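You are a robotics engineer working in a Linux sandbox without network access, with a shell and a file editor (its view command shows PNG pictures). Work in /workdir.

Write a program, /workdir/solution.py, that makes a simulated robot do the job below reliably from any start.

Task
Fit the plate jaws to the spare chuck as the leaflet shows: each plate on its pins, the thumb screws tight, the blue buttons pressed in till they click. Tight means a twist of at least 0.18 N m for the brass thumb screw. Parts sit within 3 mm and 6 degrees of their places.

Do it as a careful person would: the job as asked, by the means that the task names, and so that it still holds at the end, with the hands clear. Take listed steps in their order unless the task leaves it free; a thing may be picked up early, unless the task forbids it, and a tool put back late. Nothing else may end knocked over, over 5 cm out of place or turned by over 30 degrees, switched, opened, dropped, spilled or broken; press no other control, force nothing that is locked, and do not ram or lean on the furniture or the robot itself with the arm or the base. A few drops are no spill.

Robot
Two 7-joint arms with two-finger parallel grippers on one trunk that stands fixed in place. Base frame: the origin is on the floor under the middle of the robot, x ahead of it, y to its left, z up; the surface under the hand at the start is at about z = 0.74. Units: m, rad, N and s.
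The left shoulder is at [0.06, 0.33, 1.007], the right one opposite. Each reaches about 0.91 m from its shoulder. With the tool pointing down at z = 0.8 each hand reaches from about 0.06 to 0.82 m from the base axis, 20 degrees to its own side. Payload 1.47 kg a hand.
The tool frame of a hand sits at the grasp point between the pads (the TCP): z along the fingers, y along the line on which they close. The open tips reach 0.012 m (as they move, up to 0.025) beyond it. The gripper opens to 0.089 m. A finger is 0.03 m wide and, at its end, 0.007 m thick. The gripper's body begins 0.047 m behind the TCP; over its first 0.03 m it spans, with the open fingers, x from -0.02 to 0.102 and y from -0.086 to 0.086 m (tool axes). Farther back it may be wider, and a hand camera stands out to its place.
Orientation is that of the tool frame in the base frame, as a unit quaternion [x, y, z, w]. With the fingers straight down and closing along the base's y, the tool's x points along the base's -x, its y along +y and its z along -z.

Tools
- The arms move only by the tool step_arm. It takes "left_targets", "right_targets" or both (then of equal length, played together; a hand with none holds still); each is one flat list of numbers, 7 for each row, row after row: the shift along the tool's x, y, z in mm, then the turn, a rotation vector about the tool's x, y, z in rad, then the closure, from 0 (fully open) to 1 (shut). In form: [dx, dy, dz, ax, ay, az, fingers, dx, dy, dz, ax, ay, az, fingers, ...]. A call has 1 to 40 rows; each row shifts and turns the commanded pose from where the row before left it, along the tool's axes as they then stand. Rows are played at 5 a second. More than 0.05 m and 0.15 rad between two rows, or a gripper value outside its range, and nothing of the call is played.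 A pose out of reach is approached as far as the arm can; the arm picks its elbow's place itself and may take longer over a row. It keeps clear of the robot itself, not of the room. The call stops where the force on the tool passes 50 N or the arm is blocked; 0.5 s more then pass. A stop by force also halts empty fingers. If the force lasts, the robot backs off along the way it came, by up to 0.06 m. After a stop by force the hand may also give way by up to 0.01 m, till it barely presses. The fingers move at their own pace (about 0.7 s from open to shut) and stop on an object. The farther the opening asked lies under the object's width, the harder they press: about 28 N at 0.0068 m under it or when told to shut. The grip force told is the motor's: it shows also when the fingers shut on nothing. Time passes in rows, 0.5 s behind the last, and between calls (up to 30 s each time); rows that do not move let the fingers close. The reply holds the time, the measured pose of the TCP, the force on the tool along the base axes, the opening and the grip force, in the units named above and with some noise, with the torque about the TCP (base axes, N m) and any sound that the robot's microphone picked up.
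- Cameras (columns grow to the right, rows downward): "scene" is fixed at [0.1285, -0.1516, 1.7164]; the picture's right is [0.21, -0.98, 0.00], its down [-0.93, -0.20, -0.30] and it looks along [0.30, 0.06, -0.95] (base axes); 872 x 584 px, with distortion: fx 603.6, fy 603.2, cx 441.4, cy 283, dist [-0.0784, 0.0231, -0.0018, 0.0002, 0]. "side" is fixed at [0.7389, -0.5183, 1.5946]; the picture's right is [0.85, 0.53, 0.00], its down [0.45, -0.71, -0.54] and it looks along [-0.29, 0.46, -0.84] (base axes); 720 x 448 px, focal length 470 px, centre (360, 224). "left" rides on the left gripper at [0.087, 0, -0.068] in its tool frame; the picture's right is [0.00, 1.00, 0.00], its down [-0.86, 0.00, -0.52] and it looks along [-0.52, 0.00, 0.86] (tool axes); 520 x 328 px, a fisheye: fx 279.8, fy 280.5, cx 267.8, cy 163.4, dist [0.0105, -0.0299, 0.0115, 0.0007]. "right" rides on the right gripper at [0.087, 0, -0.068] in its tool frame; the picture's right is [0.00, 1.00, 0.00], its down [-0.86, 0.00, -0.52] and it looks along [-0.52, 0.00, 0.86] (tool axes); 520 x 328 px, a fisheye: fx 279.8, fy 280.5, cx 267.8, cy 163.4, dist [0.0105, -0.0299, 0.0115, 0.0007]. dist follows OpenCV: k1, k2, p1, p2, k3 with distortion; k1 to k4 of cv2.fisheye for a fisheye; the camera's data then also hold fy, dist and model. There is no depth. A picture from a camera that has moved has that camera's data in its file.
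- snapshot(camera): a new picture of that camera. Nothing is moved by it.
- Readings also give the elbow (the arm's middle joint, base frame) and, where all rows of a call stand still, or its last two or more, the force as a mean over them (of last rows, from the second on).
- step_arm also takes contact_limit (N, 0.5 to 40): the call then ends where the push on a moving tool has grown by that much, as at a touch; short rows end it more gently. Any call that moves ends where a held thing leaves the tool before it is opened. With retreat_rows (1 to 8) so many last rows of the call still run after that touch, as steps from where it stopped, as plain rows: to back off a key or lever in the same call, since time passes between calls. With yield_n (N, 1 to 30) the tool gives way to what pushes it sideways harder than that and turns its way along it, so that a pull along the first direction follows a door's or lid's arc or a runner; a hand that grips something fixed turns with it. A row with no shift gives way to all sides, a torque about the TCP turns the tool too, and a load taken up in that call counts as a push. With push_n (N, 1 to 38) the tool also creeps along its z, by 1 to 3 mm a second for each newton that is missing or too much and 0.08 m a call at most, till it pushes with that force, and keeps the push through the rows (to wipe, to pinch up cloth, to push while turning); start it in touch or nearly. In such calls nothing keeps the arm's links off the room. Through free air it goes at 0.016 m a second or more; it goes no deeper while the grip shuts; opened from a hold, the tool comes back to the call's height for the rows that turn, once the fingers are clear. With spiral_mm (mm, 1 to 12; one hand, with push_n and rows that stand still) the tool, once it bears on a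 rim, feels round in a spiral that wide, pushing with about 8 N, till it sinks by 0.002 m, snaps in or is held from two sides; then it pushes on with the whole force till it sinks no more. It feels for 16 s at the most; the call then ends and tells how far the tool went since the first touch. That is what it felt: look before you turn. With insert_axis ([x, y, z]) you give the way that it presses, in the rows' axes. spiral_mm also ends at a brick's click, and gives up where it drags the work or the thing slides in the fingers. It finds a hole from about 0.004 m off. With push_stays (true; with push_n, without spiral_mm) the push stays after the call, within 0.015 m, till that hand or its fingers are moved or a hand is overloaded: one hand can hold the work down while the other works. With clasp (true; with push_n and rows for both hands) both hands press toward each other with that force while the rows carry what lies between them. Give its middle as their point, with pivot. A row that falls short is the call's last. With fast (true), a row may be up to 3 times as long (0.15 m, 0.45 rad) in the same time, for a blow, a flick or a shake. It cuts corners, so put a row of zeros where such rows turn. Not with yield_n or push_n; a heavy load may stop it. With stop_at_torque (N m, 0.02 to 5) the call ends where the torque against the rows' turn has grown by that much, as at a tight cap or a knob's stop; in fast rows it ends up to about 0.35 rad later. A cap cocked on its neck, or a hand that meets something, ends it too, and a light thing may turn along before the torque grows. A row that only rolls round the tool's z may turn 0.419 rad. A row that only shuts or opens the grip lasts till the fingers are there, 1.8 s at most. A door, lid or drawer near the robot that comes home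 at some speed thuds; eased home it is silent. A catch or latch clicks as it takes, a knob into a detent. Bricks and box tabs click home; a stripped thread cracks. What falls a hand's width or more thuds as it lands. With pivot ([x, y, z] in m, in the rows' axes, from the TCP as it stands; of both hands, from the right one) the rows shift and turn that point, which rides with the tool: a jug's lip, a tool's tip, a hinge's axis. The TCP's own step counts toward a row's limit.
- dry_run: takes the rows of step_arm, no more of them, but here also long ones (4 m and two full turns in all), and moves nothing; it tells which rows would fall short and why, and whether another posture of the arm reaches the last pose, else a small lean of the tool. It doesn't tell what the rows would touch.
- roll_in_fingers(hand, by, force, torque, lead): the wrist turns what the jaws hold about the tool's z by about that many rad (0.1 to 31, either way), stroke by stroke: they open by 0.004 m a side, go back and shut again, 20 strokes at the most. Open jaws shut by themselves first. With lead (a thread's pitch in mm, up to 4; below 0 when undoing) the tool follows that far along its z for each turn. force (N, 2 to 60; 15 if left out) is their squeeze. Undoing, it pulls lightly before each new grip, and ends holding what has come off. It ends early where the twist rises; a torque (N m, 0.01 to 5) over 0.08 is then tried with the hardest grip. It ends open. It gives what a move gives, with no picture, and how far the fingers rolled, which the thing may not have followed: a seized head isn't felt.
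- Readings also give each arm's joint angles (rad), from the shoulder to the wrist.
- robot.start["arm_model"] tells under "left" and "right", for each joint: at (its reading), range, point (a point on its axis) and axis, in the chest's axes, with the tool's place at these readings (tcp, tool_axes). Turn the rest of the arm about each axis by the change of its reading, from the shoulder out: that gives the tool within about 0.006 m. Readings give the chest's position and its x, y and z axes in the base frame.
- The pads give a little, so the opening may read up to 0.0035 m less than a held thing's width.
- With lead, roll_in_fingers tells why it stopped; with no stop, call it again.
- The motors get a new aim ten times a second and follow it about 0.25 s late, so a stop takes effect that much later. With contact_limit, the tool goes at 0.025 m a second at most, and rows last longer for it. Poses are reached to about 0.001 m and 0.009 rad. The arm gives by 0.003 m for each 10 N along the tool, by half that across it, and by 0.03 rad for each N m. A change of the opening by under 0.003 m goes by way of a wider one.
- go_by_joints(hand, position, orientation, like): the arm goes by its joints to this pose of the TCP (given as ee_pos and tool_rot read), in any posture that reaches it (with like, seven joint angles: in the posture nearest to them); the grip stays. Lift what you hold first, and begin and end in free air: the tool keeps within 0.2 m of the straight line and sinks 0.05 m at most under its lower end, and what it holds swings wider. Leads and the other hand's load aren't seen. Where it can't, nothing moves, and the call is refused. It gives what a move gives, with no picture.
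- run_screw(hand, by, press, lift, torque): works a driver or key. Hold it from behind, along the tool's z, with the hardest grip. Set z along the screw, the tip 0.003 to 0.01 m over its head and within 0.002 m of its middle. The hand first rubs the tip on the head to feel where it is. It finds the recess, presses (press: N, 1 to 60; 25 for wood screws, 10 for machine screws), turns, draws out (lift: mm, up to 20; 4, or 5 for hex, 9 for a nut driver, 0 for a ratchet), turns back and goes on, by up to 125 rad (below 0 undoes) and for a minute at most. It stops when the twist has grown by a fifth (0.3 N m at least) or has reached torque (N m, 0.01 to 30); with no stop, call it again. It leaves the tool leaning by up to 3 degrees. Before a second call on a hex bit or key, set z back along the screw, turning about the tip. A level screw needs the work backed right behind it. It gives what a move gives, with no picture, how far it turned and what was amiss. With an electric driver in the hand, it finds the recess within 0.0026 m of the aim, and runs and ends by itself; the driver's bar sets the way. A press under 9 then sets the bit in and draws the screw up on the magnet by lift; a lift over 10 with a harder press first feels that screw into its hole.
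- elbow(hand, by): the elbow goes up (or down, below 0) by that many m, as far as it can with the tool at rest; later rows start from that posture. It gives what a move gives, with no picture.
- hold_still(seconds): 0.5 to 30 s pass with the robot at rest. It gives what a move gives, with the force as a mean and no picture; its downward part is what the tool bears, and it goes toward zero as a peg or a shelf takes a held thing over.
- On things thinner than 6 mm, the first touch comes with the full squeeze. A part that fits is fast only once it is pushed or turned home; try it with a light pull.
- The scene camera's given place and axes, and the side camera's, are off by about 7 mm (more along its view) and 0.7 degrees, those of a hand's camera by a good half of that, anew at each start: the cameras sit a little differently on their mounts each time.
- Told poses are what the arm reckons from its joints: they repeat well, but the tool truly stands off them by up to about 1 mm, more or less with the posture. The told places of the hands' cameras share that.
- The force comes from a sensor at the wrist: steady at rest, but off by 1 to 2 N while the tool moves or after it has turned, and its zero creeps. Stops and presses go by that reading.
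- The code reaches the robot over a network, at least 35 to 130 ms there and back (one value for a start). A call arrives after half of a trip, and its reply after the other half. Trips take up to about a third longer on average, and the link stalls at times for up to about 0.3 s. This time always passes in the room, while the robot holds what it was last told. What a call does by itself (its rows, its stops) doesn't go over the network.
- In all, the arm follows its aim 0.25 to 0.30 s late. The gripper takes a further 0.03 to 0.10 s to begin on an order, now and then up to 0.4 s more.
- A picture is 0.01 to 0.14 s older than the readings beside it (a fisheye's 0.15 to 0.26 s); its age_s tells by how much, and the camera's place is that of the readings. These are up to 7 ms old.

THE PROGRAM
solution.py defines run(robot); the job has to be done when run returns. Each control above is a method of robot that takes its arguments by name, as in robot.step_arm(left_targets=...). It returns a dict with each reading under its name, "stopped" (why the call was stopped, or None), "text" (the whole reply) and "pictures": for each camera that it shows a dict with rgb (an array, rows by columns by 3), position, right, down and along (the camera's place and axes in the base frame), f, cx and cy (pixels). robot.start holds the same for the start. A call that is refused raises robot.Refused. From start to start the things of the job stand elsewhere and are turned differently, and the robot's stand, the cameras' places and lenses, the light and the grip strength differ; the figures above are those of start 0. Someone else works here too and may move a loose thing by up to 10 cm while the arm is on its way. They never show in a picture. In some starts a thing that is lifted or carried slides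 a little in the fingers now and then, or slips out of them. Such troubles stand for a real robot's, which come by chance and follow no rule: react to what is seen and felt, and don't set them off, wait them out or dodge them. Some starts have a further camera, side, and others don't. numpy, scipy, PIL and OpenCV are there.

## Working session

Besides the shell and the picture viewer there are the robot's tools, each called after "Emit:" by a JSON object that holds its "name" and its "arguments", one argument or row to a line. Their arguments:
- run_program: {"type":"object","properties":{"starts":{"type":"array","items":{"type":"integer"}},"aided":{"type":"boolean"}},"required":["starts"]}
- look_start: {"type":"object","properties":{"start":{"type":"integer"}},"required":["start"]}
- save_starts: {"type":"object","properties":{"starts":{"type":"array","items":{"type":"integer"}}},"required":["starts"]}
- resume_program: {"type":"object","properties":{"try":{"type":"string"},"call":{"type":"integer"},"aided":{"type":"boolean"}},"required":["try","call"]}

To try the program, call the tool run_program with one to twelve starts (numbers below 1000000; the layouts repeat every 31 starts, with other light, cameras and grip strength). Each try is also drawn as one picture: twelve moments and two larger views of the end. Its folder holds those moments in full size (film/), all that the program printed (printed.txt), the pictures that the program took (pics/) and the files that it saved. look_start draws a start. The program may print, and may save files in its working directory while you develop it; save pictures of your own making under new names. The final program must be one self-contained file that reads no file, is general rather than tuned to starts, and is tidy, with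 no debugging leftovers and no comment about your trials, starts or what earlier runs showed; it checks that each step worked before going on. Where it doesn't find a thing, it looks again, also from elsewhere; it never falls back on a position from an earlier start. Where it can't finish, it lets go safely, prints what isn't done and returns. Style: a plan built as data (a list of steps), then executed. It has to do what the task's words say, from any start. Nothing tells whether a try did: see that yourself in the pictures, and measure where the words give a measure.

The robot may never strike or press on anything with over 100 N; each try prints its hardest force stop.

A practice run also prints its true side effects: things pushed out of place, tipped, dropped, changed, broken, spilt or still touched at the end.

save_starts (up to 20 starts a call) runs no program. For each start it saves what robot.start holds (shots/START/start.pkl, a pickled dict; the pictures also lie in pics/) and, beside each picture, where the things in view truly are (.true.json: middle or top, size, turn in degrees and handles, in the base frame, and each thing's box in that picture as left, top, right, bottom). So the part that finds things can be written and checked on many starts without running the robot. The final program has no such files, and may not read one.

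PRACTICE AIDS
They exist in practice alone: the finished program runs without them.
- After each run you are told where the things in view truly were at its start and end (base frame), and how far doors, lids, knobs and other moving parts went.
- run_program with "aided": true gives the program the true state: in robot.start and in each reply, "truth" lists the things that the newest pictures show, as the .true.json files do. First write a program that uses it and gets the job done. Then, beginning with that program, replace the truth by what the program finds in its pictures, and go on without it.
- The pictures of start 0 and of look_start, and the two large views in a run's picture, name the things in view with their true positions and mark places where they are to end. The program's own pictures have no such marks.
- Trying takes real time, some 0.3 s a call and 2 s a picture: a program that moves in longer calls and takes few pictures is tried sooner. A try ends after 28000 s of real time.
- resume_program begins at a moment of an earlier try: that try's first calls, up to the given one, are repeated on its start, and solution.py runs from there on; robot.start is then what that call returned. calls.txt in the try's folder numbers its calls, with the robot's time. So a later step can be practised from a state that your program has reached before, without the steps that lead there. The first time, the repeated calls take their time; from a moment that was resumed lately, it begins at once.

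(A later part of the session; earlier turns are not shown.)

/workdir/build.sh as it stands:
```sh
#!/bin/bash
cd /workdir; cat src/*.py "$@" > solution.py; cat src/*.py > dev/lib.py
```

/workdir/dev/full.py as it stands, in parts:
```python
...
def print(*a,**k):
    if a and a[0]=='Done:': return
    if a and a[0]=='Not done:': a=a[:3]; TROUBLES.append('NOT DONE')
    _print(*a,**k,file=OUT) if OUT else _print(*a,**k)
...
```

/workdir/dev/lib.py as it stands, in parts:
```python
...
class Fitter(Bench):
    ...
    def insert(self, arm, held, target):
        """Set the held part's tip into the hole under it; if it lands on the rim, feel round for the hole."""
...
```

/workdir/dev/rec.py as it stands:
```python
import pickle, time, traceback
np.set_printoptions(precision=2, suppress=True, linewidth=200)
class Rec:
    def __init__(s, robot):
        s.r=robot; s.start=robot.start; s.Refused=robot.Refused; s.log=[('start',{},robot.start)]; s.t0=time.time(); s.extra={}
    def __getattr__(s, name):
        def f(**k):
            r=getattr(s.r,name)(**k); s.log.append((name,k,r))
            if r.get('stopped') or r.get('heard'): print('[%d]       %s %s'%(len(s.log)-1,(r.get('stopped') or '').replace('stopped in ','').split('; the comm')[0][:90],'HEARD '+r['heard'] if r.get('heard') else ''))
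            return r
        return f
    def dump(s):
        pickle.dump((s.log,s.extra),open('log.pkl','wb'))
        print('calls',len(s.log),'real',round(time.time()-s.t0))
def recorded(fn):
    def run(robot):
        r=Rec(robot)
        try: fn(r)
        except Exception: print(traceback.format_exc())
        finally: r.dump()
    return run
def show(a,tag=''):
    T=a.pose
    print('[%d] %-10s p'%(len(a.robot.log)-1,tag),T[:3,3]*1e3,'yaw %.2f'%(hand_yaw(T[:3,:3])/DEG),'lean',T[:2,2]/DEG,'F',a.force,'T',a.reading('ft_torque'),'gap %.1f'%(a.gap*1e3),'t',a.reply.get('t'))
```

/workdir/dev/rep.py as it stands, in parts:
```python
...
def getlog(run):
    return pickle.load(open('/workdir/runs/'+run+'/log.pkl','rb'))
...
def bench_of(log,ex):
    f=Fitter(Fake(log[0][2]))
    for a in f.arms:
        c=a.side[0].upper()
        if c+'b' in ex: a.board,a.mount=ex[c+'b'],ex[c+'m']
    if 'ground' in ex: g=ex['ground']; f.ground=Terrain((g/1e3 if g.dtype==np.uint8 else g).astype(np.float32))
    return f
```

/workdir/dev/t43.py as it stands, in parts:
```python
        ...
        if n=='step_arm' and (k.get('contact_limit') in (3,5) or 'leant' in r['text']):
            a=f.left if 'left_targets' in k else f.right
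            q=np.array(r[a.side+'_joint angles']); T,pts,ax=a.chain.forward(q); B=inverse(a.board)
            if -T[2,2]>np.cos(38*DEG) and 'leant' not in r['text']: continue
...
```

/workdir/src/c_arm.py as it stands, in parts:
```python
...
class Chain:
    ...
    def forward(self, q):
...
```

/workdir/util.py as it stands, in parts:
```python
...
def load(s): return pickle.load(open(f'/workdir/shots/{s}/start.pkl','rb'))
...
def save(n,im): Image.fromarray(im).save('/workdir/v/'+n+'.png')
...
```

```bash
cd /workdir; cat dev/inhand.py; python dev/inhand.py 037 | tail -40 | cut -c1-200; cat dev/ed.py
```

```text
import sys; sys.path.insert(0,'dev')
from rep import *
def mk(p): return Part(SCREW if p[0].startswith('th') else BUTTON,p[1],p[2])
def cases(runs):
    for run in runs:
        log,ex=getlog(run); V=event_views(log,ex)
        for e in ex['ev']:
            if e[1]!='in_hand' or e[0] not in V: continue
            v=V[e[0]]; prior,est=mk(e[2]),mk(e[3]); T=log[e[0]][2].get('truth')
            if T is None: continue
            T=T['things'] if isinstance(T,dict) else T
            mid=(prior.kind.sections[0][0]+prior.kind.tip)/2
            cs=[apply(inverse(v.board@v.tool),t['centre']) for t in T if ('screw' if prior.kind is SCREW else 'button') in t['name']]
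            if not cs: continue
            c=min(cs,key=lambda c:np.linalg.norm(c-prior.at(mid)))
            yield run,e[0],v,prior,est,e[4],c,mid
if __name__=='__main__':
    import os
    for run,i,v,prior,est,share,c,mid in cases(sorted(os.path.basename(p) for a in sys.argv[1:] for p in glob.glob('runs/'+a+'*'))):
        print(run,i,prior.kind.name[:2],'bend %4d'%round(np.arctan2(prior.axis[0],prior.axis[2])/DEG),'c',(prior.centre*1e3).round(),'prior err',((prior.at(mid)-c)*1e3).round(1),'est err',((est.at(mid)-c)*1e3).round(1),'share %.2f'%share)
037_start21 441 bu bend    0 c [-8.  0. 21.] prior err [-1.  -0.1  1. ] est err [-1.3  0.2  0.8] share 0.84
037_start21 456 bu bend    0 c [ 7.  0. 19.] prior err [-0.4 -0.4  0.3] est err [-1.3 -0.1  0.9] share 0.85
037_start21 471 bu bend    0 c [-8. -0. 21.] prior err [-0.5 -0.1  0.1] est err [-1.   0.1 -0. ] share 0.87
037_start21 483 bu bend    0 c [-8.  0. 21.] prior err [-1.1  0.   0.6] est err [-1.2  0.4  0.6] share 0.84
037_start21 496 bu bend    0 c [ 4. -0. 19.] prior err [-0.3  0.1  0.4] est err [-0.6  0.3 -0.1] share 0.88
037_start27 71 th bend   40 c [-3.  0. 22.] prior err [-0.1  0.1 -0.6] est err [-2.8  0.3  3.9] share 0.67
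037_start27 125 bu bend   40 c [-4.  0. 28.] prior err [-0.7  0.2  0.7] est err [-3.2  0.7  3.3] share 0.84
037_start27 145 bu bend  -10 c [-4. -0. 19.] prior err [-1.9  0.7  0.4] est err [-3.1  1.2  3.2] share 0.88
037_start27 157 bu bend    0 c [-8.  0. 19.] prior err [-0.5  1.3  0.3] est err [-1.8  1.6  1.7] share 0.85
037_start27 263 th bend    0 c [ 0.  0. 19.] prior err [-0.7  0.   0.3] est err [-2.1  0.5  1. ] share 0.91
037_start27 287 th bend    0 c [-8.  0. 19.] prior err [-0.2  0.6  0. ] est err [-0.8  1.1  0.7] share 0.92
037_start27 303 th bend    0 c [ 8.  0. 18.] prior err [-0.   0.  -1.6] est err [-1.4  0.3  0.5] share 0.84
037_start27 319 th bend   40 c [-4. -0. 21.] prior err [1.  1.  0.5] est err [-1.6  1.4  2.8] share 0.68
037_start27 332 th bend    0 c [-10.   0.  23.] prior err [-5.9 -8.   9.5] est err [-10.3  -7.2  11.3] share 0.53
037_start27 402 th bend   40 c [-3. -0. 23.] prior err [ 2.1  0.1 -1. ] est err [-2.8  0.2  5. ] share 0.72
037_start27 428 th bend   20 c [-8.  0. 23.] prior err [-0.5  0.8 -0. ] est err [-0.3  1.2 -1. ] share 0.90
037_start27 514 bu bend    0 c [ 8. -0. 22.] prior err [-0.8  0.5  0.9] est err [-2.   0.9  1.4] share 0.83
037_start27 527 bu bend    0 c [-8.  0. 21.] prior err [-0.8  0.4  1.2] est err [-1.7  0.7  1.1] share 0.85
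037_start27 540 bu bend    0 c [ 3.  0. 19.] prior err [-0.6  0.1  0.1] est err [-1.4  0.6  1.5] share 0.89
037_start27 555 bu bend    0 c [-8.  0. 20.] prior err [-1.   0.6  1.3] est err [-2.   1.1  1.8] share 0.80
037_start27 568 bu bend   10 c [13.  0. 21.] prior err [-1.4 -0.6  1. ] est err [-1.6 -0.4  1.2] share 0.94
037_start27 581 bu bend   10 c [11.  0. 21.] prior err [-0.6  0.4  1. ] est err [-0.2  0.8 -0.2] share 0.84
037_start27 594 bu bend    0 c [-8.  0. 19.] prior err [-2.   0.4  1.6] est err [-2.3  0.7  2. ] share 0.78
037_start27 607 bu bend    0 c [-12.   0.  20.] prior err [-1.4 -0.2  0.9] est err [-1.2  0.1  0.7] share 0.91
037_start8 61 bu bend   40 c [-4.  0. 27.] prior err [-2.1  0.1 -0.7] est err [-2.   0.5  1. ] share 0.85
037_start8 75 th bend  -60 c [-3.  0. 18.] prior err [-1.6  0.3  0.1] est err [-1.5  0.6  1.3] share 0.75
037_start8 87 bu bend    0 c [-9.  0. 18.] prior err [-1.2  0.5  0.4] est err [-2.   0.7  0.6] share 0.83
037_start8 100 bu bend    0 c [ 8. -0. 19.] prior err [-1.3 -0.2  1. ] est err [-1.2  0.   0.4] share 0.89
037_start8 204 th bend    0 c [-8.  0. 19.] prior err [-1.2 -0.1 -0. ] est err [-1.8  0.1 -0.2] share 0.83
037_start8 224 th bend   10 c [ 0.  0. 18.] prior err [-0.8  0.   0.5] est err [-0.1  0.3 -0.3] share 0.93
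037_start8 242 th bend    0 c [-9.  0. 19.] prior err [-0.8 -0.7 -0.6] est err [-0.9 -0.4 -0.3] share 0.79
037_start8 258 th bend   20 c [ 8. -0. 19.] prior err [-1.2  0.5  0.6] est err [-1.4  0.8  0.6] share 0.83
037_start8 382 bu bend  -10 c [-12.   0.  21.] prior err [-0.5  0.3  0.5] est err [-1.9  0.6  0.9] share 0.94
037_start8 395 bu bend    0 c [-9.  0. 22.] prior err [-1.1 -0.1  1.6] est err [-0.6  0.1  0.3] share 0.79
037_start8 408 bu bend    0 c [ 8. -0. 21.] prior err [-0.4 -0.3  0.2] est err [-0.1 -0.2 -0.5] share 0.88
037_start8 446 bu bend  -10 c [ 9.  0. 22.] prior err [-0.8 -0.8  0.4] est err [-0.3 -0.6  0. ] share 0.86
037_start8 458 bu bend  -10 c [-7.  0. 22.] prior err [-0.4  0.   0.2] est err [-1.3  0.3  0.4] share 0.85
037_start8 470 bu bend    0 c [-9.  0. 21.] prior err [-0.9  0.1  0.1] est err [-1.3  0.2  0.1] share 0.88
037_start8 482 bu bend    0 c [ 4.  0. 19.] prior err [ 0.2 -0.4  0.9] est err [-1.3 -0.   0.4] share 0.94
037_start8 550 bu bend   20 c [-8.  0. 24.] prior err [-0.  -0.9 -0.5] est err [-0.9 -0.7 -0.2] share 0.88
def sub(path, old, new, count=1):
    path='/workdir/src/'+path if '/' not in path else path
    s=open(path).read()
    assert s.count(old)>=1, (path, old[:70])
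    open(path,'w').write(s.replace(old,new,count))
def between(path, a, b, new):
    """replace from the line that starts with a up to (not including) b"""
    path='/workdir/src/'+path if '/' not in path else path
    s=open(path).read(); i=s.index(a); j=s.index(b,i+1) if b else len(s)
    open(path,'w').write(s[:i]+new+s[j:])
```

```bash
cd /workdir; cat > /tmp/q.py <<'E'
import sys; sys.path.insert(0,'dev')
from rep import *
import re,collections
C=collections.Counter()
for run in sorted(os.path.basename(p) for p in glob.glob('runs/03[0-9]*')):
    try: log,ex=getlog(run)
    except Exception as e: continue
    for i,(n,k,r) in enumerate(log):
        t=r.get('text','') if isinstance(r,dict) else ''
        if 'leant' in t or 'blocked' in (r.get('stopped') or ''):
            side='left' if 'left_targets' in k else 'right'
            print(run,i,n,{a:b for a,b in k.items() if 'targets' not in a},'|',r.get('stopped'),'|',[l for l in t.split('\n') if 'leant' in l], np.round(r[side+'_joint angles'],2))
        s=r.get('stopped')
        if s: C[re.sub(r'[-\d.]+','#',s)[:170]]+=1
for s,c in C.most_common(): print(c,s)
E
sed -i '1a import os' /tmp/q.py; python /tmp/q.py | cut -c1-420; cat dev/t43.py
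```

```text
034_start14 54 step_arm {'contact_limit': 5} | None | ['the right forearm leant on something, up to 40 N'] [-0.85  1.21  0.95  1.46  0.21  1.02 -1.92]
034_start14 55 step_arm {} | None | ['the right forearm leant on something, up to 40 N'] [-0.85  1.21  0.95  1.46  0.21  1.02 -1.92]
034_start14 56 step_arm {} | None | ['the right forearm leant on something, up to 40 N'] [-0.88  1.12  1.    1.49  0.24  1.06 -1.87]
037_start0 242 step_arm {'contact_limit': 3} | stopped in row 4 (left hand): the force on the tool changed by as much as was asked; the commanded pose now lies on the row's line, as far along as the tool got | ['the left forearm leant on something, up to 10 N'] [ 0.22  1.47  1.11  1.23 -0.03  0.18 -1.35]
037_start0 243 step_arm {'push_n': 8, 'spiral_mm': 3.5, 'insert_axis': [-0.901887672838766, 0.0, 0.4319706304593808]} | stopped in row 2 (left hand): the arm was blocked (forearm on something outside); the commanded pose is now the measured one | ['the left forearm leant on something, up to 42 N'] [ 0.23  1.49  1.13  1.2  -0.04  0.19 -1.38]
037_start0 247 step_arm {'contact_limit': 3} | None | ['the left forearm leant on something, up to 29 N'] [ 0.22  1.49  1.13  1.23 -0.04  0.17 -1.36]
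037_start0 248 step_arm {'push_n': 8, 'spiral_mm': 3.5, 'insert_axis': [-0.9084917315256276, 0.0, 0.4179028281162587]} | stopped in row 2 (left hand): the arm was blocked (forearm on something outside); the commanded pose is now the measured one | ['the left forearm leant on something, up to 52 N'] [ 0.23  1.5   1.14  1.21 -0.04  0.18 -1.37]
037_start0 252 step_arm {'contact_limit': 3} | None | ['the left forearm leant on something, up to 31 N'] [ 0.21  1.5   1.15  1.23 -0.05  0.17 -1.37]
037_start0 253 step_arm {'push_n': 8, 'spiral_mm': 3.5, 'insert_axis': [-0.908604663893373, -0.0, 0.4176572335650499]} | stopped in row 2 (left hand): the arm was blocked (forearm on something outside); the commanded pose is now the measured one | ['the left forearm leant on something, up to 38 N'] [ 0.21  1.5   1.15  1.22 -0.05  0.18 -1.38]
037_start0 254 step_arm {'contact_limit': 6} | None | ['the left forearm leant on something, up to 4 N'] [ 0.2   1.44  1.12  1.27 -0.04  0.17 -1.33]
037_start0 257 step_arm {'contact_limit': 3} | None | ['the left forearm leant on something, up to 27 N'] [ 0.21  1.49  1.14  1.24 -0.05  0.17 -1.37]
037_start0 258 step_arm {'push_n': 8, 'spiral_mm': 3.5, 'insert_axis': [-0.908021725530522, -0.0, 0.4189230788134899]} | stopped in row 2 (left hand): the arm was blocked (forearm on something outside); the commanded pose is now the measured one | ['the left forearm leant on something, up to 43 N'] [ 0.21  1.49  1.14  1.23 -0.06  0.17 -1.37]
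037_start0 259 step_arm {'contact_limit': 6} | None | ['the left forearm leant on something, up to 5 N'] [ 0.2   1.43  1.12  1.28 -0.04  0.17 -1.32]
180 stopped in row # (right hand): the force on the tool changed by as much as was asked; the commanded pose now lies on the row's line, as far along as the tool got
117 stopped in row # (left hand): the force on the tool changed by as much as was asked; the commanded pose now lies on the row's line, as far along as the tool got
51 stopped in row # (right hand): it sank and bears again, or is held from two sides; the commanded pose is now the measured one
28 stopped in row # (right hand): the torque grew by the amount asked; the commanded pose is now the measured one
4 stopped in row # (left hand): it sank and bears again, or is held from two sides; the commanded pose is now the measured one
4 stopped in row # (left hand): the held thing left the tool; the commanded pose is now the measured one
4 stopped in row # (left hand): the arm was blocked (forearm on something outside); the commanded pose is now the measured one
2 stopped in row # (right hand): the held thing left the tool; the commanded pose is now the measured one
import sys,os; sys.path.insert(0,'dev')
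from rep import *
for run in sorted(os.path.basename(p) for a in ('033','034','037') for p in glob.glob('runs/'+a+'*')):
    log,ex=getlog(run)
    if 'Lb' not in ex: continue
    f=bench_of(log,ex)
    for i,(n,k,r) in enumerate(log):
        if n=='step_arm' and (k.get('contact_limit') in (3,5) or 'leant' in r['text']):
            a=f.left if 'left_targets' in k else f.right
            q=np.array(r[a.side+'_joint angles']); T,pts,ax=a.chain.forward(q); B=inverse(a.board)
            if -T[2,2]>np.cos(38*DEG) and 'leant' not in r['text']: continue
            q0=a.chain.posture(T); w=apply(B,pts[4])*1e3
            w0=apply(B,a.chain.forward(q0)[1][4])*1e3 if q0 is not None else w*np.nan
            print(run[1:],i,a.side[0],(apply(B,T[:3,3])*1e3).round(),'yaw %4.0f tilt %3.0f'%(hand_yaw(B@T)/DEG,np.arcsin(T[2,0])/DEG),'q2 %5.2f q4 %5.2f q5 %4.2f'%tuple(q[[2,4,5]]),'| nom q4 %5.2f'%(q0[4] if q0 is not None else np.nan),'wrist',w.round(),'d',(w-w0).round(),'LEANT' if 'leant' in r['text'] else '')
```

```bash
cd /workdir; ./build.sh dev/rec.py dev/full.py; python dev/t43.py | awk '{k=$1" "$3" "$8$9$10$11; if(!(k in s)){s[k]=1; print}}' | cut -c1-200 | head -70
```

```text
34_start0 43 r [  89. -218.   63.] yaw  -90 tilt  45 q2 -0.66 q4 -0.45 q5 0.95 | nom q4 -0.84 wrist [ 25. -73. 267.] d [-12.  10. -10.] 
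34_start0 56 r [  87. -248.   64.] yaw   85 tilt  49 q2  0.41 q4  0.68 q5 1.07 | nom q4  0.89 wrist [  19. -397.  263.] d [-7. -4. -5.] 
34_start0 73 r [  89. -219.   65.] yaw  -90 tilt  55 q2 -0.18 q4 -0.84 q5 1.23 | nom q4 -0.93 wrist [ 39. -50. 254.] d [-3.  1. -2.] 
34_start0 110 l [ -55. -133.   69.] yaw  -15 tilt  49 q2 -0.29 q4 -1.25 q5 0.48 | nom q4 -1.42 wrist [-198.  -22.  255.] d [-1.  2. -2.] 
34_start0 139 l [-124. -160.   59.] yaw   -1 tilt  42 q2  0.01 q4 -1.00 q5 0.88 | nom q4 -0.99 wrist [-268.  -88.  260.] d [ 0. -0.  0.] 
34_start0 146 l [ -70. -189.   62.] yaw -180 tilt -39 q2  0.49 q4 -1.27 q5 1.10 | nom q4 -0.87 wrist [-211. -115.  265.] d [ 6. -2.  5.] 
34_start0 180 l [  43. -145.   70.] yaw  -15 tilt  67 q2  0.04 q4 -1.88 q5 0.76 | nom q4   nan wrist [-143.  -38.  213.] d [nan nan nan] 
34_start0 214 l [ 119. -130.   72.] yaw  -90 tilt  64 q2  1.15 q4 -0.13 q5 0.33 | nom q4  1.54 wrist [ 45.  99. 166.] d [ -6.  23. -47.] 
34_start1 53 r [ -21. -265.   55.] yaw   87 tilt  48 q2 -0.42 q4  1.19 q5 1.00 | nom q4  1.15 wrist [ -65. -402.  270.] d [2. 1. 1.] 
34_start1 79 r [ 144. -257.   58.] yaw  -30 tilt -40 q2  0.06 q4  0.32 q5 1.62 | nom q4  0.36 wrist [ 219. -343.  290.] d [ 0. -2. -1.] 
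34_start14 54 r [  91. -252.   64.] yaw   88 tilt  62 q2  0.95 q4  0.21 q5 1.02 | nom q4  1.08 wrist [  13. -456.  203.] d [-16. -12. -23.] LEANT
34_start14 73 r [ 112. -232.   77.] yaw   60 tilt  60 q2  0.62 q4  1.19 q5 0.60 | nom q4  1.52 wrist [ -34. -366.  242.] d [-4.  0. -4.] 
34_start38 53 r [  89. -249.   67.] yaw   88 tilt  45 q2  0.29 q4  0.88 q5 0.89 | nom q4  1.01 wrist [  26. -387.  276.] d [-3. -3. -3.] 
34_start38 75 l [  76. -134.   68.] yaw   45 tilt -39 q2  0.88 q4 -0.16 q5 1.26 | nom q4  0.66 wrist [125.  21. 269.] d [  7.  20. -15.] 
37_start0 41 r [  89. -218.   65.] yaw  -90 tilt  45 q2 -0.42 q4 -0.62 q5 1.02 | nom q4 -0.83 wrist [ 31. -77. 273.] d [-7.  5. -5.] 
37_start0 52 r [  88. -249.   64.] yaw   86 tilt  50 q2  0.29 q4  0.75 q5 1.12 | nom q4  0.89 wrist [  22. -399.  264.] d [-4. -2. -3.] 
37_start0 153 r [ -43. -153.   59.] yaw  105 tilt  61 q2 -0.07 q4  0.88 q5 1.38 | nom q4   nan wrist [ -27. -336.  241.] d [nan nan nan] 
37_start0 175 r [  89. -251.   62.] yaw   93 tilt  53 q2  0.38 q4  0.62 q5 1.24 | nom q4  0.83 wrist [  43. -419.  252.] d [-7. -4. -5.] 
37_start0 209 r [  50. -170.   65.] yaw   60 tilt  62 q2  0.36 q4  1.51 q5 0.90 | nom q4  1.58 wrist [ -74. -313.  241.] d [-0.  0. -0.] 
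37_start0 242 l [  60. -200.   69.] yaw  -90 tilt  65 q2  1.11 q4 -0.03 q5 0.18 | nom q4  1.65 wrist [-14.  30. 160.] d [ -7.  22. -47.] LEANT
37_start0 243 l [  67. -202.   71.] yaw  -90 tilt  66 q2  1.13 q4 -0.04 q5 0.19 | nom q4  1.67 wrist [-10.  29. 158.] d [ -8.  21. -47.] LEANT
37_start0 252 l [  67. -199.   75.] yaw  -89 tilt  66 q2  1.15 q4 -0.05 q5 0.17 | nom q4  1.70 wrist [-11.  32. 159.] d [ -9.  21. -49.] LEANT
37_start0 253 l [  68. -200.   76.] yaw  -89 tilt  67 q2  1.15 q4 -0.05 q5 0.18 | nom q4  1.70 wrist [-10.  32. 159.] d [ -9.  21. -49.] LEANT
37_start19 41 r [  89. -217.   66.] yaw  -90 tilt  45 q2 -0.76 q4 -0.20 q5 1.10 | nom q4 -0.72 wrist [ 22. -70. 267.] d [-16.  14. -14.] 
37_start19 54 r [  90. -247.   67.] yaw   92 tilt  44 q2  0.46 q4  0.65 q5 0.94 | nom q4  0.89 wrist [  34. -388.  275.] d [-6. -6. -6.] 
37_start19 87 l [-119. -213.   55.] yaw   -8 tilt  51 q2  0.24 q4 -1.49 q5 0.91 | nom q4 -1.38 wrist [-273. -132.  246.] d [ 0. -1.  1.] 
37_start19 93 l [  41. -161.   76.] yaw -150 tilt -40 q2  0.62 q4 -1.27 q5 1.40 | nom q4 -0.78 wrist [-107. -170.  288.] d [ 8. -0.  6.] 
37_start19 123 l [-120. -161.   55.] yaw    4 tilt  59 q2 -0.07 q4 -1.34 q5 1.01 | nom q4 -1.37 wrist [-307. -123.  230.] d [-0.  0. -0.] 
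37_start19 137 l [ 148. -158.   58.] yaw   -0 tilt  40 q2 -0.20 q4 -0.71 q5 0.54 | nom q4 -0.92 wrist [-20. -83. 239.] d [-5. -1. -4.] 
37_start19 143 l [-102. -132.   69.] yaw  -30 tilt  42 q2 -0.09 q4 -1.74 q5 0.27 | nom q4   nan wrist [-186.   -9.  280.] d [nan nan nan] 
37_start20 55 r [  90. -249.   63.] yaw   91 tilt  54 q2  0.27 q4  1.01 q5 1.02 | nom q4  1.10 wrist [  46. -414.  256.] d [-3. -1. -2.] 
37_start20 83 r [  88. -249.   67.] yaw   90 tilt  46 q2  0.34 q4  0.93 q5 0.89 | nom q4  1.04 wrist [  34. -389.  277.] d [-3. -2. -2.] 
37_start20 543 r [  89. -252.   63.] yaw   91 tilt  65 q2  0.59 q4  0.91 q5 1.04 | nom q4  1.17 wrist [  47. -450.  223.] d [-8. -3. -5.] 
37_start21 41 r [  89. -206.   73.] yaw  -90 tilt  45 q2 -0.64 q4 -0.27 q5 1.22 | nom q4 -0.63 wrist [ 30. -65. 282.] d [-13.   9.  -9.] 
37_start21 54 r [  89. -244.   65.] yaw   79 tilt  49 q2  0.25 q4  1.20 q5 0.82 | nom q4  1.26 wrist [  10. -379.  271.] d [-1. -0. -1.] 
37_start21 60 r [  77. -141.   76.] yaw   30 tilt -39 q2  0.16 q4 -0.12 q5 1.75 | nom q4 -0.03 wrist [159. -95. 317.] d [ 3. -4.  0.] 
37_start21 82 r [  90. -250.   66.] yaw   88 tilt  49 q2  0.43 q4  0.95 q5 0.88 | nom q4  1.09 wrist [  32. -398.  269.] d [-4. -3. -3.] 
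37_start21 110 l [ 145. -121.   60.] yaw   -0 tilt  40 q2  0.18 q4 -1.35 q5 0.56 | nom q4 -1.24 wrist [  2. -48. 261.] d [ 2. -1.  2.] 
37_start21 116 l [-100. -182.   68.] yaw  -90 tilt  39 q2  0.84 q4 -0.70 q5 -0.11 | nom q4  1.60 wrist [-118.   29.  215.] d [ 50.  84. -67.] 
37_start27 37 r [ 106. -326.   46.] yaw  -90 tilt  50 q2 -0.91 q4 -0.03 q5 1.09 | nom q4 -0.83 wrist [  34. -154.  224.] d [-17.  18. -21.] 
37_start27 67 r [  88. -245.   64.] yaw   83 tilt  48 q2  0.34 q4  0.91 q5 0.87 | nom q4  1.09 wrist [   9. -392.  261.] d [-4. -3. -4.] 
37_start27 73 r [  77. -167.   77.] yaw  -45 tilt -41 q2 -0.09 q4  0.61 q5 1.57 | nom q4  0.54 wrist [ 124. -286.  302.] d [0. 2. 1.] 
37_start27 121 r [  87. -249.   65.] yaw   88 tilt  44 q2  0.50 q4  0.65 q5 0.83 | nom q4  0.96 wrist [  15. -391.  268.] d [-7. -7. -7.] 
37_start27 398 r [-66.  -1. 111.] yaw  -11 tilt  53 q2 -0.05 q4 -1.43 q5 0.82 | nom q4 -1.44 wrist [-242.  -26.  299.] d [-0. -0. -0.] 
37_start27 404 r [  82. -162.   77.] yaw  -30 tilt -40 q2  0.04 q4  0.40 q5 1.81 | nom q4  0.44 wrist [ 156. -261.  304.] d [ 0. -1. -0.] 
37_start27 424 r [  46. -144.   69.] yaw  -38 tilt  41 q2 -0.61 q4 -1.18 q5 0.39 | nom q4 -1.41 wrist [-113. -146.  273.] d [-5. -2. -4.] 
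37_start8 57 r [  90. -249.   66.] yaw   92 tilt  43 q2 -0.01 q4  0.94 q5 0.99 | nom q4  0.93 wrist [  46. -376.  286.] d [0. 0. 0.] 
37_start8 77 r [  55. -209.   65.] yaw  -60 tilt  54 q2  0.33 q4 -1.16 q5 1.17 | nom q4 -1.11 wrist [-56. -88. 264.] d [2. 0. 1.] 
37_start8 546 r [  89. -247.   62.] yaw   91 tilt  63 q2  0.06 q4  1.05 q5 1.27 | nom q4  1.07 wrist [  57. -438.  234.] d [-1. -0. -0.] 
```

```bash
cd /workdir; cat > /tmp/q.py <<'E'
import sys,os; sys.path.insert(0,'dev')
from rep import *
rows=[]
for run in sorted(os.path.basename(p) for p in glob.glob('runs/03[0-9]*')):
    try: log,ex=getlog(run)
    except Exception as e: continue
    if 'Lb' not in ex: continue
    f=bench_of(log,ex); a=f.right; best=None
    for i,(n,k,r) in enumerate(log):
        if 'right_joint angles' not in r: continue
        q=np.array(r['right_joint angles']); T,pts,ax=a.chain.forward(q)
        fa=np.linspace(pts[3],pts[4],8)
        fa=fa[fa[:,1]<-0.5]
        if len(fa):
            z=fa[:,2].min()
            if best is None or z<best[0]: best=(z,i,pts[3],pts[4],'leant' in r['text'],q)
    if best: print(run,best[1],'%.3f'%best[0],'elbow',best[2].round(2),'wrist',best[3].round(2),best[4],best[5].round(1))
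E
python /tmp/q.py | sort -k3 -n | head -14; python - <<'E'
import json
T=json.load(open('/workdir/shots/14/pics/000_scene.true.json')) if 0 else None
import glob
print(glob.glob('/workdir/shots/14/**/*',recursive=True))
E
```

```text
037_start0 175 0.991 elbow [ 0.25 -0.47  1.19] wrist [ 0.53 -0.53  0.99] False [-0.7  0.7  0.4  1.7  0.6  1.2 -2.4]
034_start0 56 1.003 elbow [ 0.23 -0.46  1.22] wrist [ 0.5  -0.51  1.  ] False [-0.7  0.6  0.4  1.9  0.7  1.1 -2.3]
034_start14 54 1.043 elbow [ 0.28 -0.52  1.08] wrist [ 0.6  -0.47  0.94] True [-0.9  1.2  1.   1.5  0.2  1.  -1.9]
034_start1 335 1.188 elbow [-0.04 -0.54  1.2 ] wrist [ 0.29 -0.44  1.17] False [ 0.9 -1.  -1.   2.6 -0.4  1.2 -1.2]
036_start15 231 1.201 elbow [-0.03 -0.54  1.2 ] wrist [ 0.29 -0.4   1.26] False [-2.1  1.   2.4  2.4 -0.6  1.5  0.6]
['/workdir/shots/14/start.pkl', '/workdir/shots/14/pics', '/workdir/shots/14/pics/000_scene.png', '/workdir/shots/14/pics/000_left.json', '/workdir/shots/14/pics/000_left.png', '/workdir/shots/14/pics/000_side.true.json', '/workdir/shots/14/pics/000_scene.json', '/workdir/shots/14/pics/000_scene.true.json', '/workdir/shots/14/pics/000_right.true.json', '/workdir/shots/14/pics/000_right.png', '/workdir/shots/14/pics/000_left.true.json', '/workdir/shots/14/pics/000_side.json', '/workdir/shots/14/pics/000_right.json', '/workdir/shots/14/pics/000_side.png']
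```

```bash
cd /workdir; ls runs/034_start14 runs/034_start14/film | head -40; python - <<'E'
from PIL import Image
ims=[Image.open(f'/workdir/shots/{s}/pics/000_scene.png').resize((654,438)) for s in (14,0,3,22)]
W=Image.new('RGB',(1308,876))
for i,m in enumerate(ims): W.paste(m,((i%2)*654,(i//2)*438))
W.save('/workdir/v/a.png')
E
```

```text
runs/034_start14:
calls.txt
dev.txt
film
film.png
log.pkl
pics
printed.txt
solution.py

runs/034_start14/film:
00_0s.png
01_40s.png
02_79s.png
03_128s.png
04_175s.png
05_247s.png
06_307s.png
07_429s.png
08_537s.png
09_753s.png
10_880s.png
11_982s.png
```

View /workdir/v/a.png

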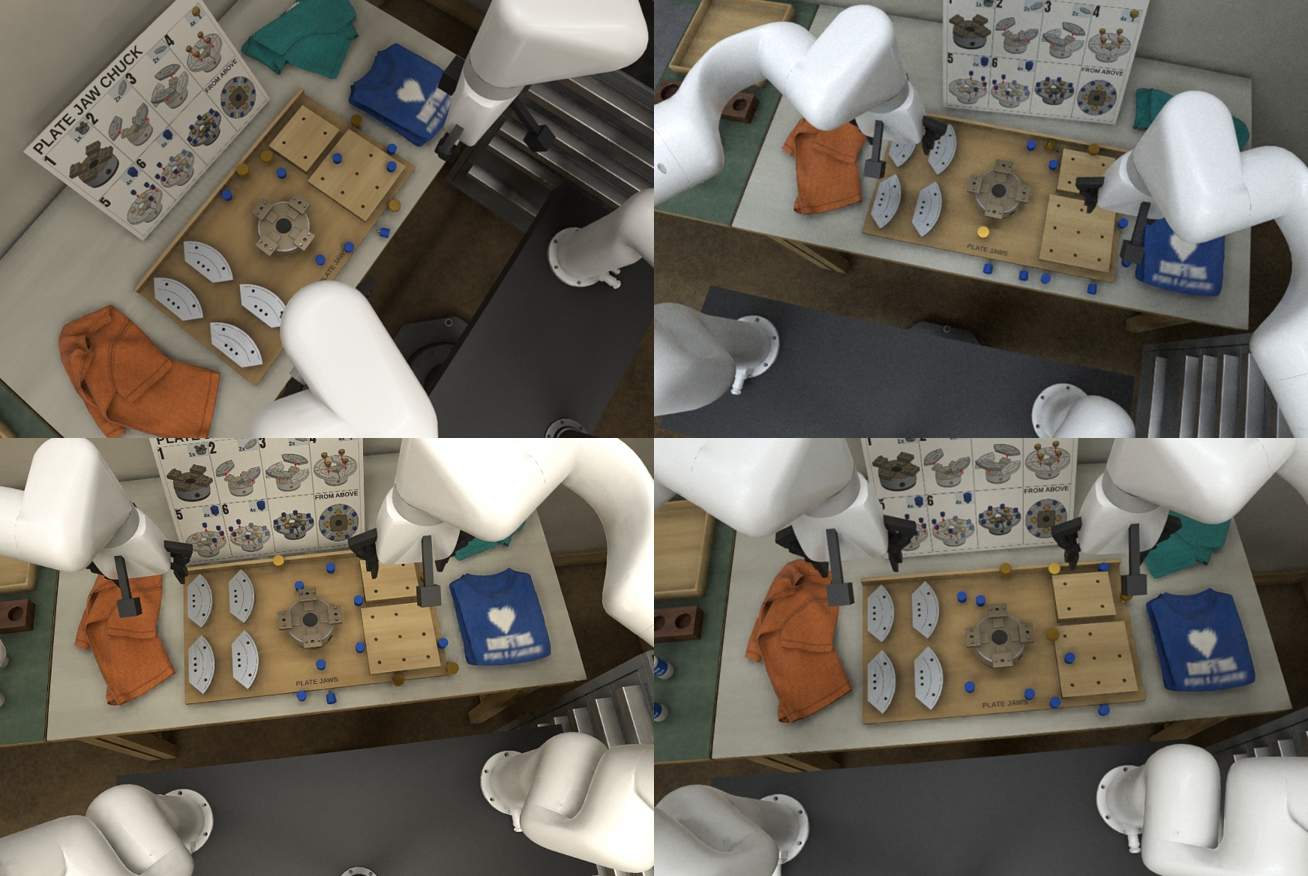

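```bash
cd /workdir; cat > dev/tq.py <<'E'
import sys,os; sys.path.insert(0,'dev')
from rep import *
def things(r):
    T=r.get('truth'); return (T['things'] if isinstance(T,dict) else T) if T else None
def cy(log,i,step):
    while 0<=i<len(log):
        T=things(log[i][2])
        c=[t for t in T or [] if 'chuck' in t['name']]
        if c: return c[0]['yaw'],np.array(c[0]['centre'][:2])
        i+=step
    return np.nan,np.zeros(2)
for run in sorted(os.path.basename(p) for a in sys.argv[1:] for p in glob.glob('runs/'+a+'*')):
    log,ex=getlog(run); out=[]
    for i,(n,k,r) in enumerate(log):
        if 'stop_at_torque' in k and 'torque' in (r['stopped'] or ''):
            s='left' if 'left_targets' in k else 'right'
            tz=[log[j][2][s+'_ft_torque'][2] for j in (i-1,i,i+1,i+2)]
            y=[cy(log,j,st)[0] for j,st in((i-1,-1),(i,-1),(i+1,-1),(i+2,1))]
            out.append('%s F%.0f row%s T %s yaw %s'%(s[0],r[s+'_gripper_force'],r['stopped'].split()[3],np.round(tz,2),np.round(np.diff(y),1)))
    print(run); print(*out,sep='\n')
E
python dev/tq.py 033 034 037; python - <<'E'
import sys; sys.path.insert(0,'/workdir/dev')
import os; os.chdir('/workdir')
from rep import *
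log,ex=getlog('037_start19')
i=[i for i,(n,k,r) in enumerate(log) if 'stop_at_torque' in k and 'torque' in (r['stopped'] or '')][0]
print(log[i][2]['text']); print([ (j,'truth' in log[j][2], log[j][0]) for j in range(i-3,i+5)])
T=log[i+4][2]['truth']; print(T if not isinstance(T,dict) else T['things'][:30])
E
```

```text
033_start5

034_start0

034_start1

034_start11
r F28 row2 T [ 0.04 -0.14  0.29  0.02] yaw [nan nan nan]
r F28 row3 T [-0.02 -0.27  0.27  0.02] yaw [nan nan nan]
r F28 row3 T [ 0.14 -0.14  0.41  0.02] yaw [nan nan nan]
r F27 row2 T [ 0.04 -0.2   0.27  0.04] yaw [nan nan nan]
034_start14
r F28 row2 T [-0.06 -0.15  0.29  0.  ] yaw [nan nan nan]
r F28 row3 T [-0.01 -0.27  0.24 -0.01] yaw [nan nan nan]
r F28 row2 T [ 0.04 -0.19  0.18  0.01] yaw [nan nan nan]
r F28 row3 T [ 0.   -0.17  0.23  0.01] yaw [nan nan nan]
034_start38

034_start5

037_start0

037_start19
r F28 row3 T [ 0.1  -0.17  0.23 -0.08] yaw [nan nan nan]
r F28 row3 T [ 0.08 -0.23  0.18 -0.08] yaw [nan nan nan]
r F28 row3 T [ 0.13 -0.19  0.19 -0.07] yaw [nan nan nan]
r F27 row2 T [ 0.01 -0.07  0.21 -0.07] yaw [nan nan nan]
037_start20
r F22 row3 T [-0.02 -0.1   0.26 -0.01] yaw [nan nan nan]
r F22 row4 T [ 0.05 -0.12  0.16 -0.03] yaw [nan nan nan]
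r F22 row3 T [ 0.02 -0.09  0.15 -0.03] yaw [nan nan nan]
r F22 row3 T [ 0.01 -0.1   0.16 -0.03] yaw [nan nan nan]
037_start21
r F27 row2 T [ 0.05 -0.2   0.21  0.  ] yaw [nan nan nan]
r F28 row2 T [ 0.05 -0.19  0.23  0.  ] yaw [nan nan nan]
r F27 row2 T [-0.06 -0.18  0.27  0.01] yaw [nan nan nan]
r F28 row2 T [ 0.02 -0.24  0.25  0.  ] yaw [nan nan nan]
037_start27
r F28 row2 T [ 0.03 -0.12  0.14  0.  ] yaw [nan nan nan]
r F28 row3 T [ 0.02 -0.17  0.19 -0.01] yaw [nan nan nan]
r F28 row3 T [ 0.02 -0.14  0.22 -0.02] yaw [nan nan nan]
r F27 row2 T [-0.01 -0.1   0.16 -0.01] yaw [nan nan nan]
037_start8
r F28 row2 T [ 0.01 -0.15  0.37  0.  ] yaw [nan nan nan]
r F28 row2 T [ 0.02 -0.1   0.23  0.  ] yaw [nan nan nan]
r F28 row2 T [ 0.11 -0.16  0.24  0.  ] yaw [nan nan nan]
r F28 row3 T [ 0.01 -0.13  0.35  0.  ] yaw [nan nan nan]
t: 810.0
left_ee_pos: [0.3859, 0.4354, 1.0295]
left_tool_rot: [1.0, 0.001, -0.003, 0.0]
left_ft_force: [-0.4, 0.0, -0.4]
left_ft_torque: [0.0, -0.06, 0.0]
left_finger_gap: 0.0884
left_gripper_force: 0.0
left_joint angles: [0.394, -0.56, -0.559, 2.288, -0.293, 1.356, -0.026]
left_elbow: [-0.0382, 0.4011, 1.279]
right_ee_pos: [0.4866, -0.0675, 0.8529]
right_tool_rot: [0.083, 0.997, -0.002, -0.002]
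right_ft_force: [-0.3, 0.3, 0.3]
right_ft_torque: [0.0, 0.08, -0.17]
right_finger_gap: 0.0256
right_gripper_force: 28.0
right_joint angles: [0.22, 0.265, 0.347, 2.073, -0.122, 0.827, -2.337]
right_elbow: [0.1779, -0.285, 1.2772]
right joints allow a turn about the tool's z of: [5.585, -0.698]
chest position: [0.0001, -0.0, 1.007]
chest axes: [[1.0, 0.0, 0.0], [0.0, 1.0, 0.0], [0.0, 0.0, 1.0]]
stopped in row 3 (right hand): the torque grew by the amount asked; the commanded pose is now the measured one
[(374, True, 'step_arm'), (375, True, 'step_arm'), (376, True, 'step_arm'), (377, True, 'step_arm'), (378, True, 'step_arm'), (379, True, 'step_arm'), (380, True, 'step_arm'), (381, True, 'snapshot')]
[{'name': 'aluminium jaw plate', 'centre': [0.419, -0.013, 0.817], 'size': [0.055, 0.131, 0.01], 'yaw': 179.0, 'tilt': 0, 'foot_top_z': [0.812, 0.822]}, {'name': 'aluminium jaw plate', 'centre': [0.553, -0.015, 0.817], 'size': [0.055, 0.131, 0.01], 'yaw': -1.0, 'tilt': 4, 'foot_top_z': [0.81, 0.824]}, {'name': 'aluminium jaw plate', 'centre': [0.485, -0.082, 0.817], 'size': [0.055, 0.131, 0.01], 'yaw': -91.0, 'tilt': 0, 'foot_top_z': [0.812, 0.822]}, {'name': 'aluminium jaw plate', 'centre': [0.486, 0.053, 0.817], 'size': [0.055, 0.131, 0.01], 'yaw': 89.0, 'tilt': 0, 'foot_top_z': [0.812, 0.822]}, {'name': 'brass thumb screw', 'centre': [0.485, -0.068, 0.822], 'size': [0.026, 0.026, 0.034], 'yaw': 90.0, 'tilt': 0, 'foot_top_z': [0.805, 0.839]}, {'name': 'brass thumb screw', 'centre': [0.432, -0.014, 0.823], 'size': [0.026, 0.026, 0.034], 'yaw': 94.0, 'tilt': 0, 'foot_top_z': [0.807, 0.84]}, {'name': 'brass thumb screw', 'centre': [0.54, -0.015, 0.823], 'size': [0.026, 0.026, 0.034], 'yaw': -56.0, 'tilt': 0, 'foot_top_z': [0.807, 0.84]}, {'name': 'brass thumb screw', 'centre':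 [0.486, 0.04, 0.823], 'size': [0.026, 0.026, 0.034], 'yaw': -99.0, 'tilt': 0, 'foot_top_z': [0.807, 0.84]}, {'name': 'blue rubber button', 'centre': [0.367, -0.308, 0.753], 'size': [0.02, 0.02, 0.026], 'yaw': -90.0, 'tilt': 0, 'foot_top_z': [0.74, 0.767]}, {'name': 'blue rubber button', 'centre': [0.349, -0.193, 0.765], 'size': [0.02, 0.02, 0.026], 'yaw': -11.0, 'tilt': 0, 'foot_top_z': [0.752, 0.779]}, {'name': 'blue rubber button', 'centre': [0.37, -0.025, 0.765], 'size': [0.02, 0.02, 0.026], 'yaw': -40.0, 'tilt': 0, 'foot_top_z': [0.752, 0.779]}, {'name': 'blue rubber button', 'centre': [0.545, -0.234, 0.779], 'size': [0.02, 0.02, 0.026], 'yaw': 28.0, 'tilt': 0, 'foot_top_z': [0.766, 0.793]}, {'name': 'blue rubber button', 'centre': [0.385, -0.149, 0.77], 'size': [0.02, 0.02, 0.026], 'yaw': 146.0, 'tilt': 0, 'foot_top_z': [0.757, 0.784]}, {'name': 'blue rubber button', 'centre': [0.437, -0.254, 0.77], 'size': [0.02, 0.02, 0.026], 'yaw': -90.0, 'tilt': 0, 'foot_top_z': [0.757, 0.784]}, {'name': 'blue rubber button', 'centre': [0.357, 0.044, 0.765], 'size': [0.02, 0.02, 0.026], 'yaw': -107.0, 'tilt': 0, 'foot_top_z': [0.752, 0.779]}, {'name': 'blue rubber button', 'centre': [0.322, -0.267, 0.753], 'size': [0.02, 0.02, 0.026], 'yaw': -13.0, 'tilt': 0, 'foot_top_z': [0.74, 0.767]}]
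```

```bash
cd /workdir; ls runs | tr '\n' ' ' | cut -c1-3000
```

```text
003_start0 004_start0 005_start0 006_start0 007_start0 008_start0 009_start1 010_start1 011_start1 012_start1 013_start1 014_start1 015_start1 016_start1 017_start1 018_start1 019_start1 020_start1 021_start1 022_start1 023_start0 023_start2 023_start35 023_start6 024_start103 024_start143 024_start175 024_start207 024_start242 024_start275 024_start293 024_start324 024_start363 024_start38 024_start402 024_start71 025_start1 026_start0 026_start11 026_start5 027_start5 028_start5 029_start0 029_start1 029_start11 029_start14 029_start38 029_start5 030_start5 031_start5 032_start5 033_start5 034_start0 034_start1 034_start11 034_start14 034_start38 034_start5 035_start1 035_start11 035_start14 035_start36 035_start42 035_start5 036_start11 036_start14 036_start15 036_start28 036_start30 036_start5 037_start0 037_start19 037_start20 037_start21 037_start27 037_start8 
```

```bash
cd /workdir; for s in 19 8 20 21 27; do echo "== $s"; grep -E "chuck|OK (run|tight)" runs/037_start$s/dev.txt | awk '/chuck/{last=$0} /OK/{n=split(last,a," "); printf "%s:%s  ", $3, a[n]} END{print ""; print last}'; done; sed -n '/OK run down the thumb screw of the near/,/OK tighten the thumb screw of the near/p' runs/037_start19/dev.txt | cut -c1-120
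```

```text
== 19
run:0.18  run:0.28  run:0.58  run:0.12  tighten:-0.74  tighten:-5.70  tighten:-6.14  tighten:-8.17  
[496]     chuck [ 0.07 -0.24] yaw -8.03
== 8
run:0.30  run:0.36  run:0.10  run:-0.02  tighten:-0.75  tighten:-2.68  tighten:-3.00  tighten:-4.23  
[560]     chuck NOT LOCATED
== 20
run:0.02  run:-0.06  run:-0.17  run:0.09  tighten:-0.54  tighten:-0.60  tighten:-1.20  tighten:-1.51  
[556]     chuck NOT LOCATED
== 21
run:-0.12  run:0.16  run:0.10  run:0.02  tighten:-1.25  tighten:-2.58  tighten:-2.78  tighten:-3.99  
[503]     chuck NOT LOCATED
== 27
run:0.10  run:0.25  run:0.33  run:0.40  tighten:0.19  tighten:-0.46  tighten:-0.61  tighten:-1.25  
[616]     chuck NOT LOCATED
[366] OK run down the thumb screw of the near plate t 779
[368]     chuck [1.82 0.94] yaw -0.00
[368]     confirm th ok share 0.87 shift [-0.58 -0.32 -0.07] ang 1.1
[369]     feel 5N left 0.8 F [0.1 0.1 0.1] gap 34.8
[377]       row 3 (right hand): the torque grew by the amount asked 
[381]     chuck [1.44 0.37] yaw -0.74
[381]     confirm th ok share 0.79 shift [-0.12 -0.13  0.01] ang 1.6
[381] OK tighten the thumb screw of the right plate t 814
[383]     chuck [ 2.7  -0.35] yaw -0.92
[383]     confirm th ok share 0.87 shift [-0.59 -0.04 -0.06] ang 3.1
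[384]     feel 5N left 1.4 F [-0.1  0.  -0.2] gap 34.4
[392]       row 3 (right hand): the torque grew by the amount asked 
[396]     chuck [ 0.33 -1.52] yaw -5.70
[396]     confirm th ok share 0.84 shift [-0.02  0.15  0.05] ang 3.5
[396] OK tighten the thumb screw of the left plate t 846
[398]     chuck [ 0.71 -0.8 ] yaw -5.53
[398]     confirm th ok share 0.83 shift [-0.23  0.02 -0.09] ang 1.3
[399]     feel 5N left 0.7 F [ 0.1 -0.   0.1] gap 34.4
[407]       row 3 (right hand): the torque grew by the amount asked 
[411]     chuck [-0.15 -1.52] yaw -6.14
[411]     confirm th ok share 0.87 shift [ 0.38 -0.25 -0.12] ang 3.8
[411] OK tighten the thumb screw of the far plate t 877
[413]     chuck [ 0.59 -0.15] yaw -6.38
[413]     confirm th ok share 0.80 shift [-0.56 -0.   -0.04] ang 2.2
[414]     feel 5N left 0.2 F [-0.1 -0.1 -0. ] gap 34.8
[422]       row 2 (right hand): the torque grew by the amount asked 
[426]     chuck [ 1.01 -0.29] yaw -8.17
[426]     confirm th ok share 0.81 shift [ 0.03  0.33 -0.01] ang 2.8
[426] OK tighten the thumb screw of the near plate t 908
```

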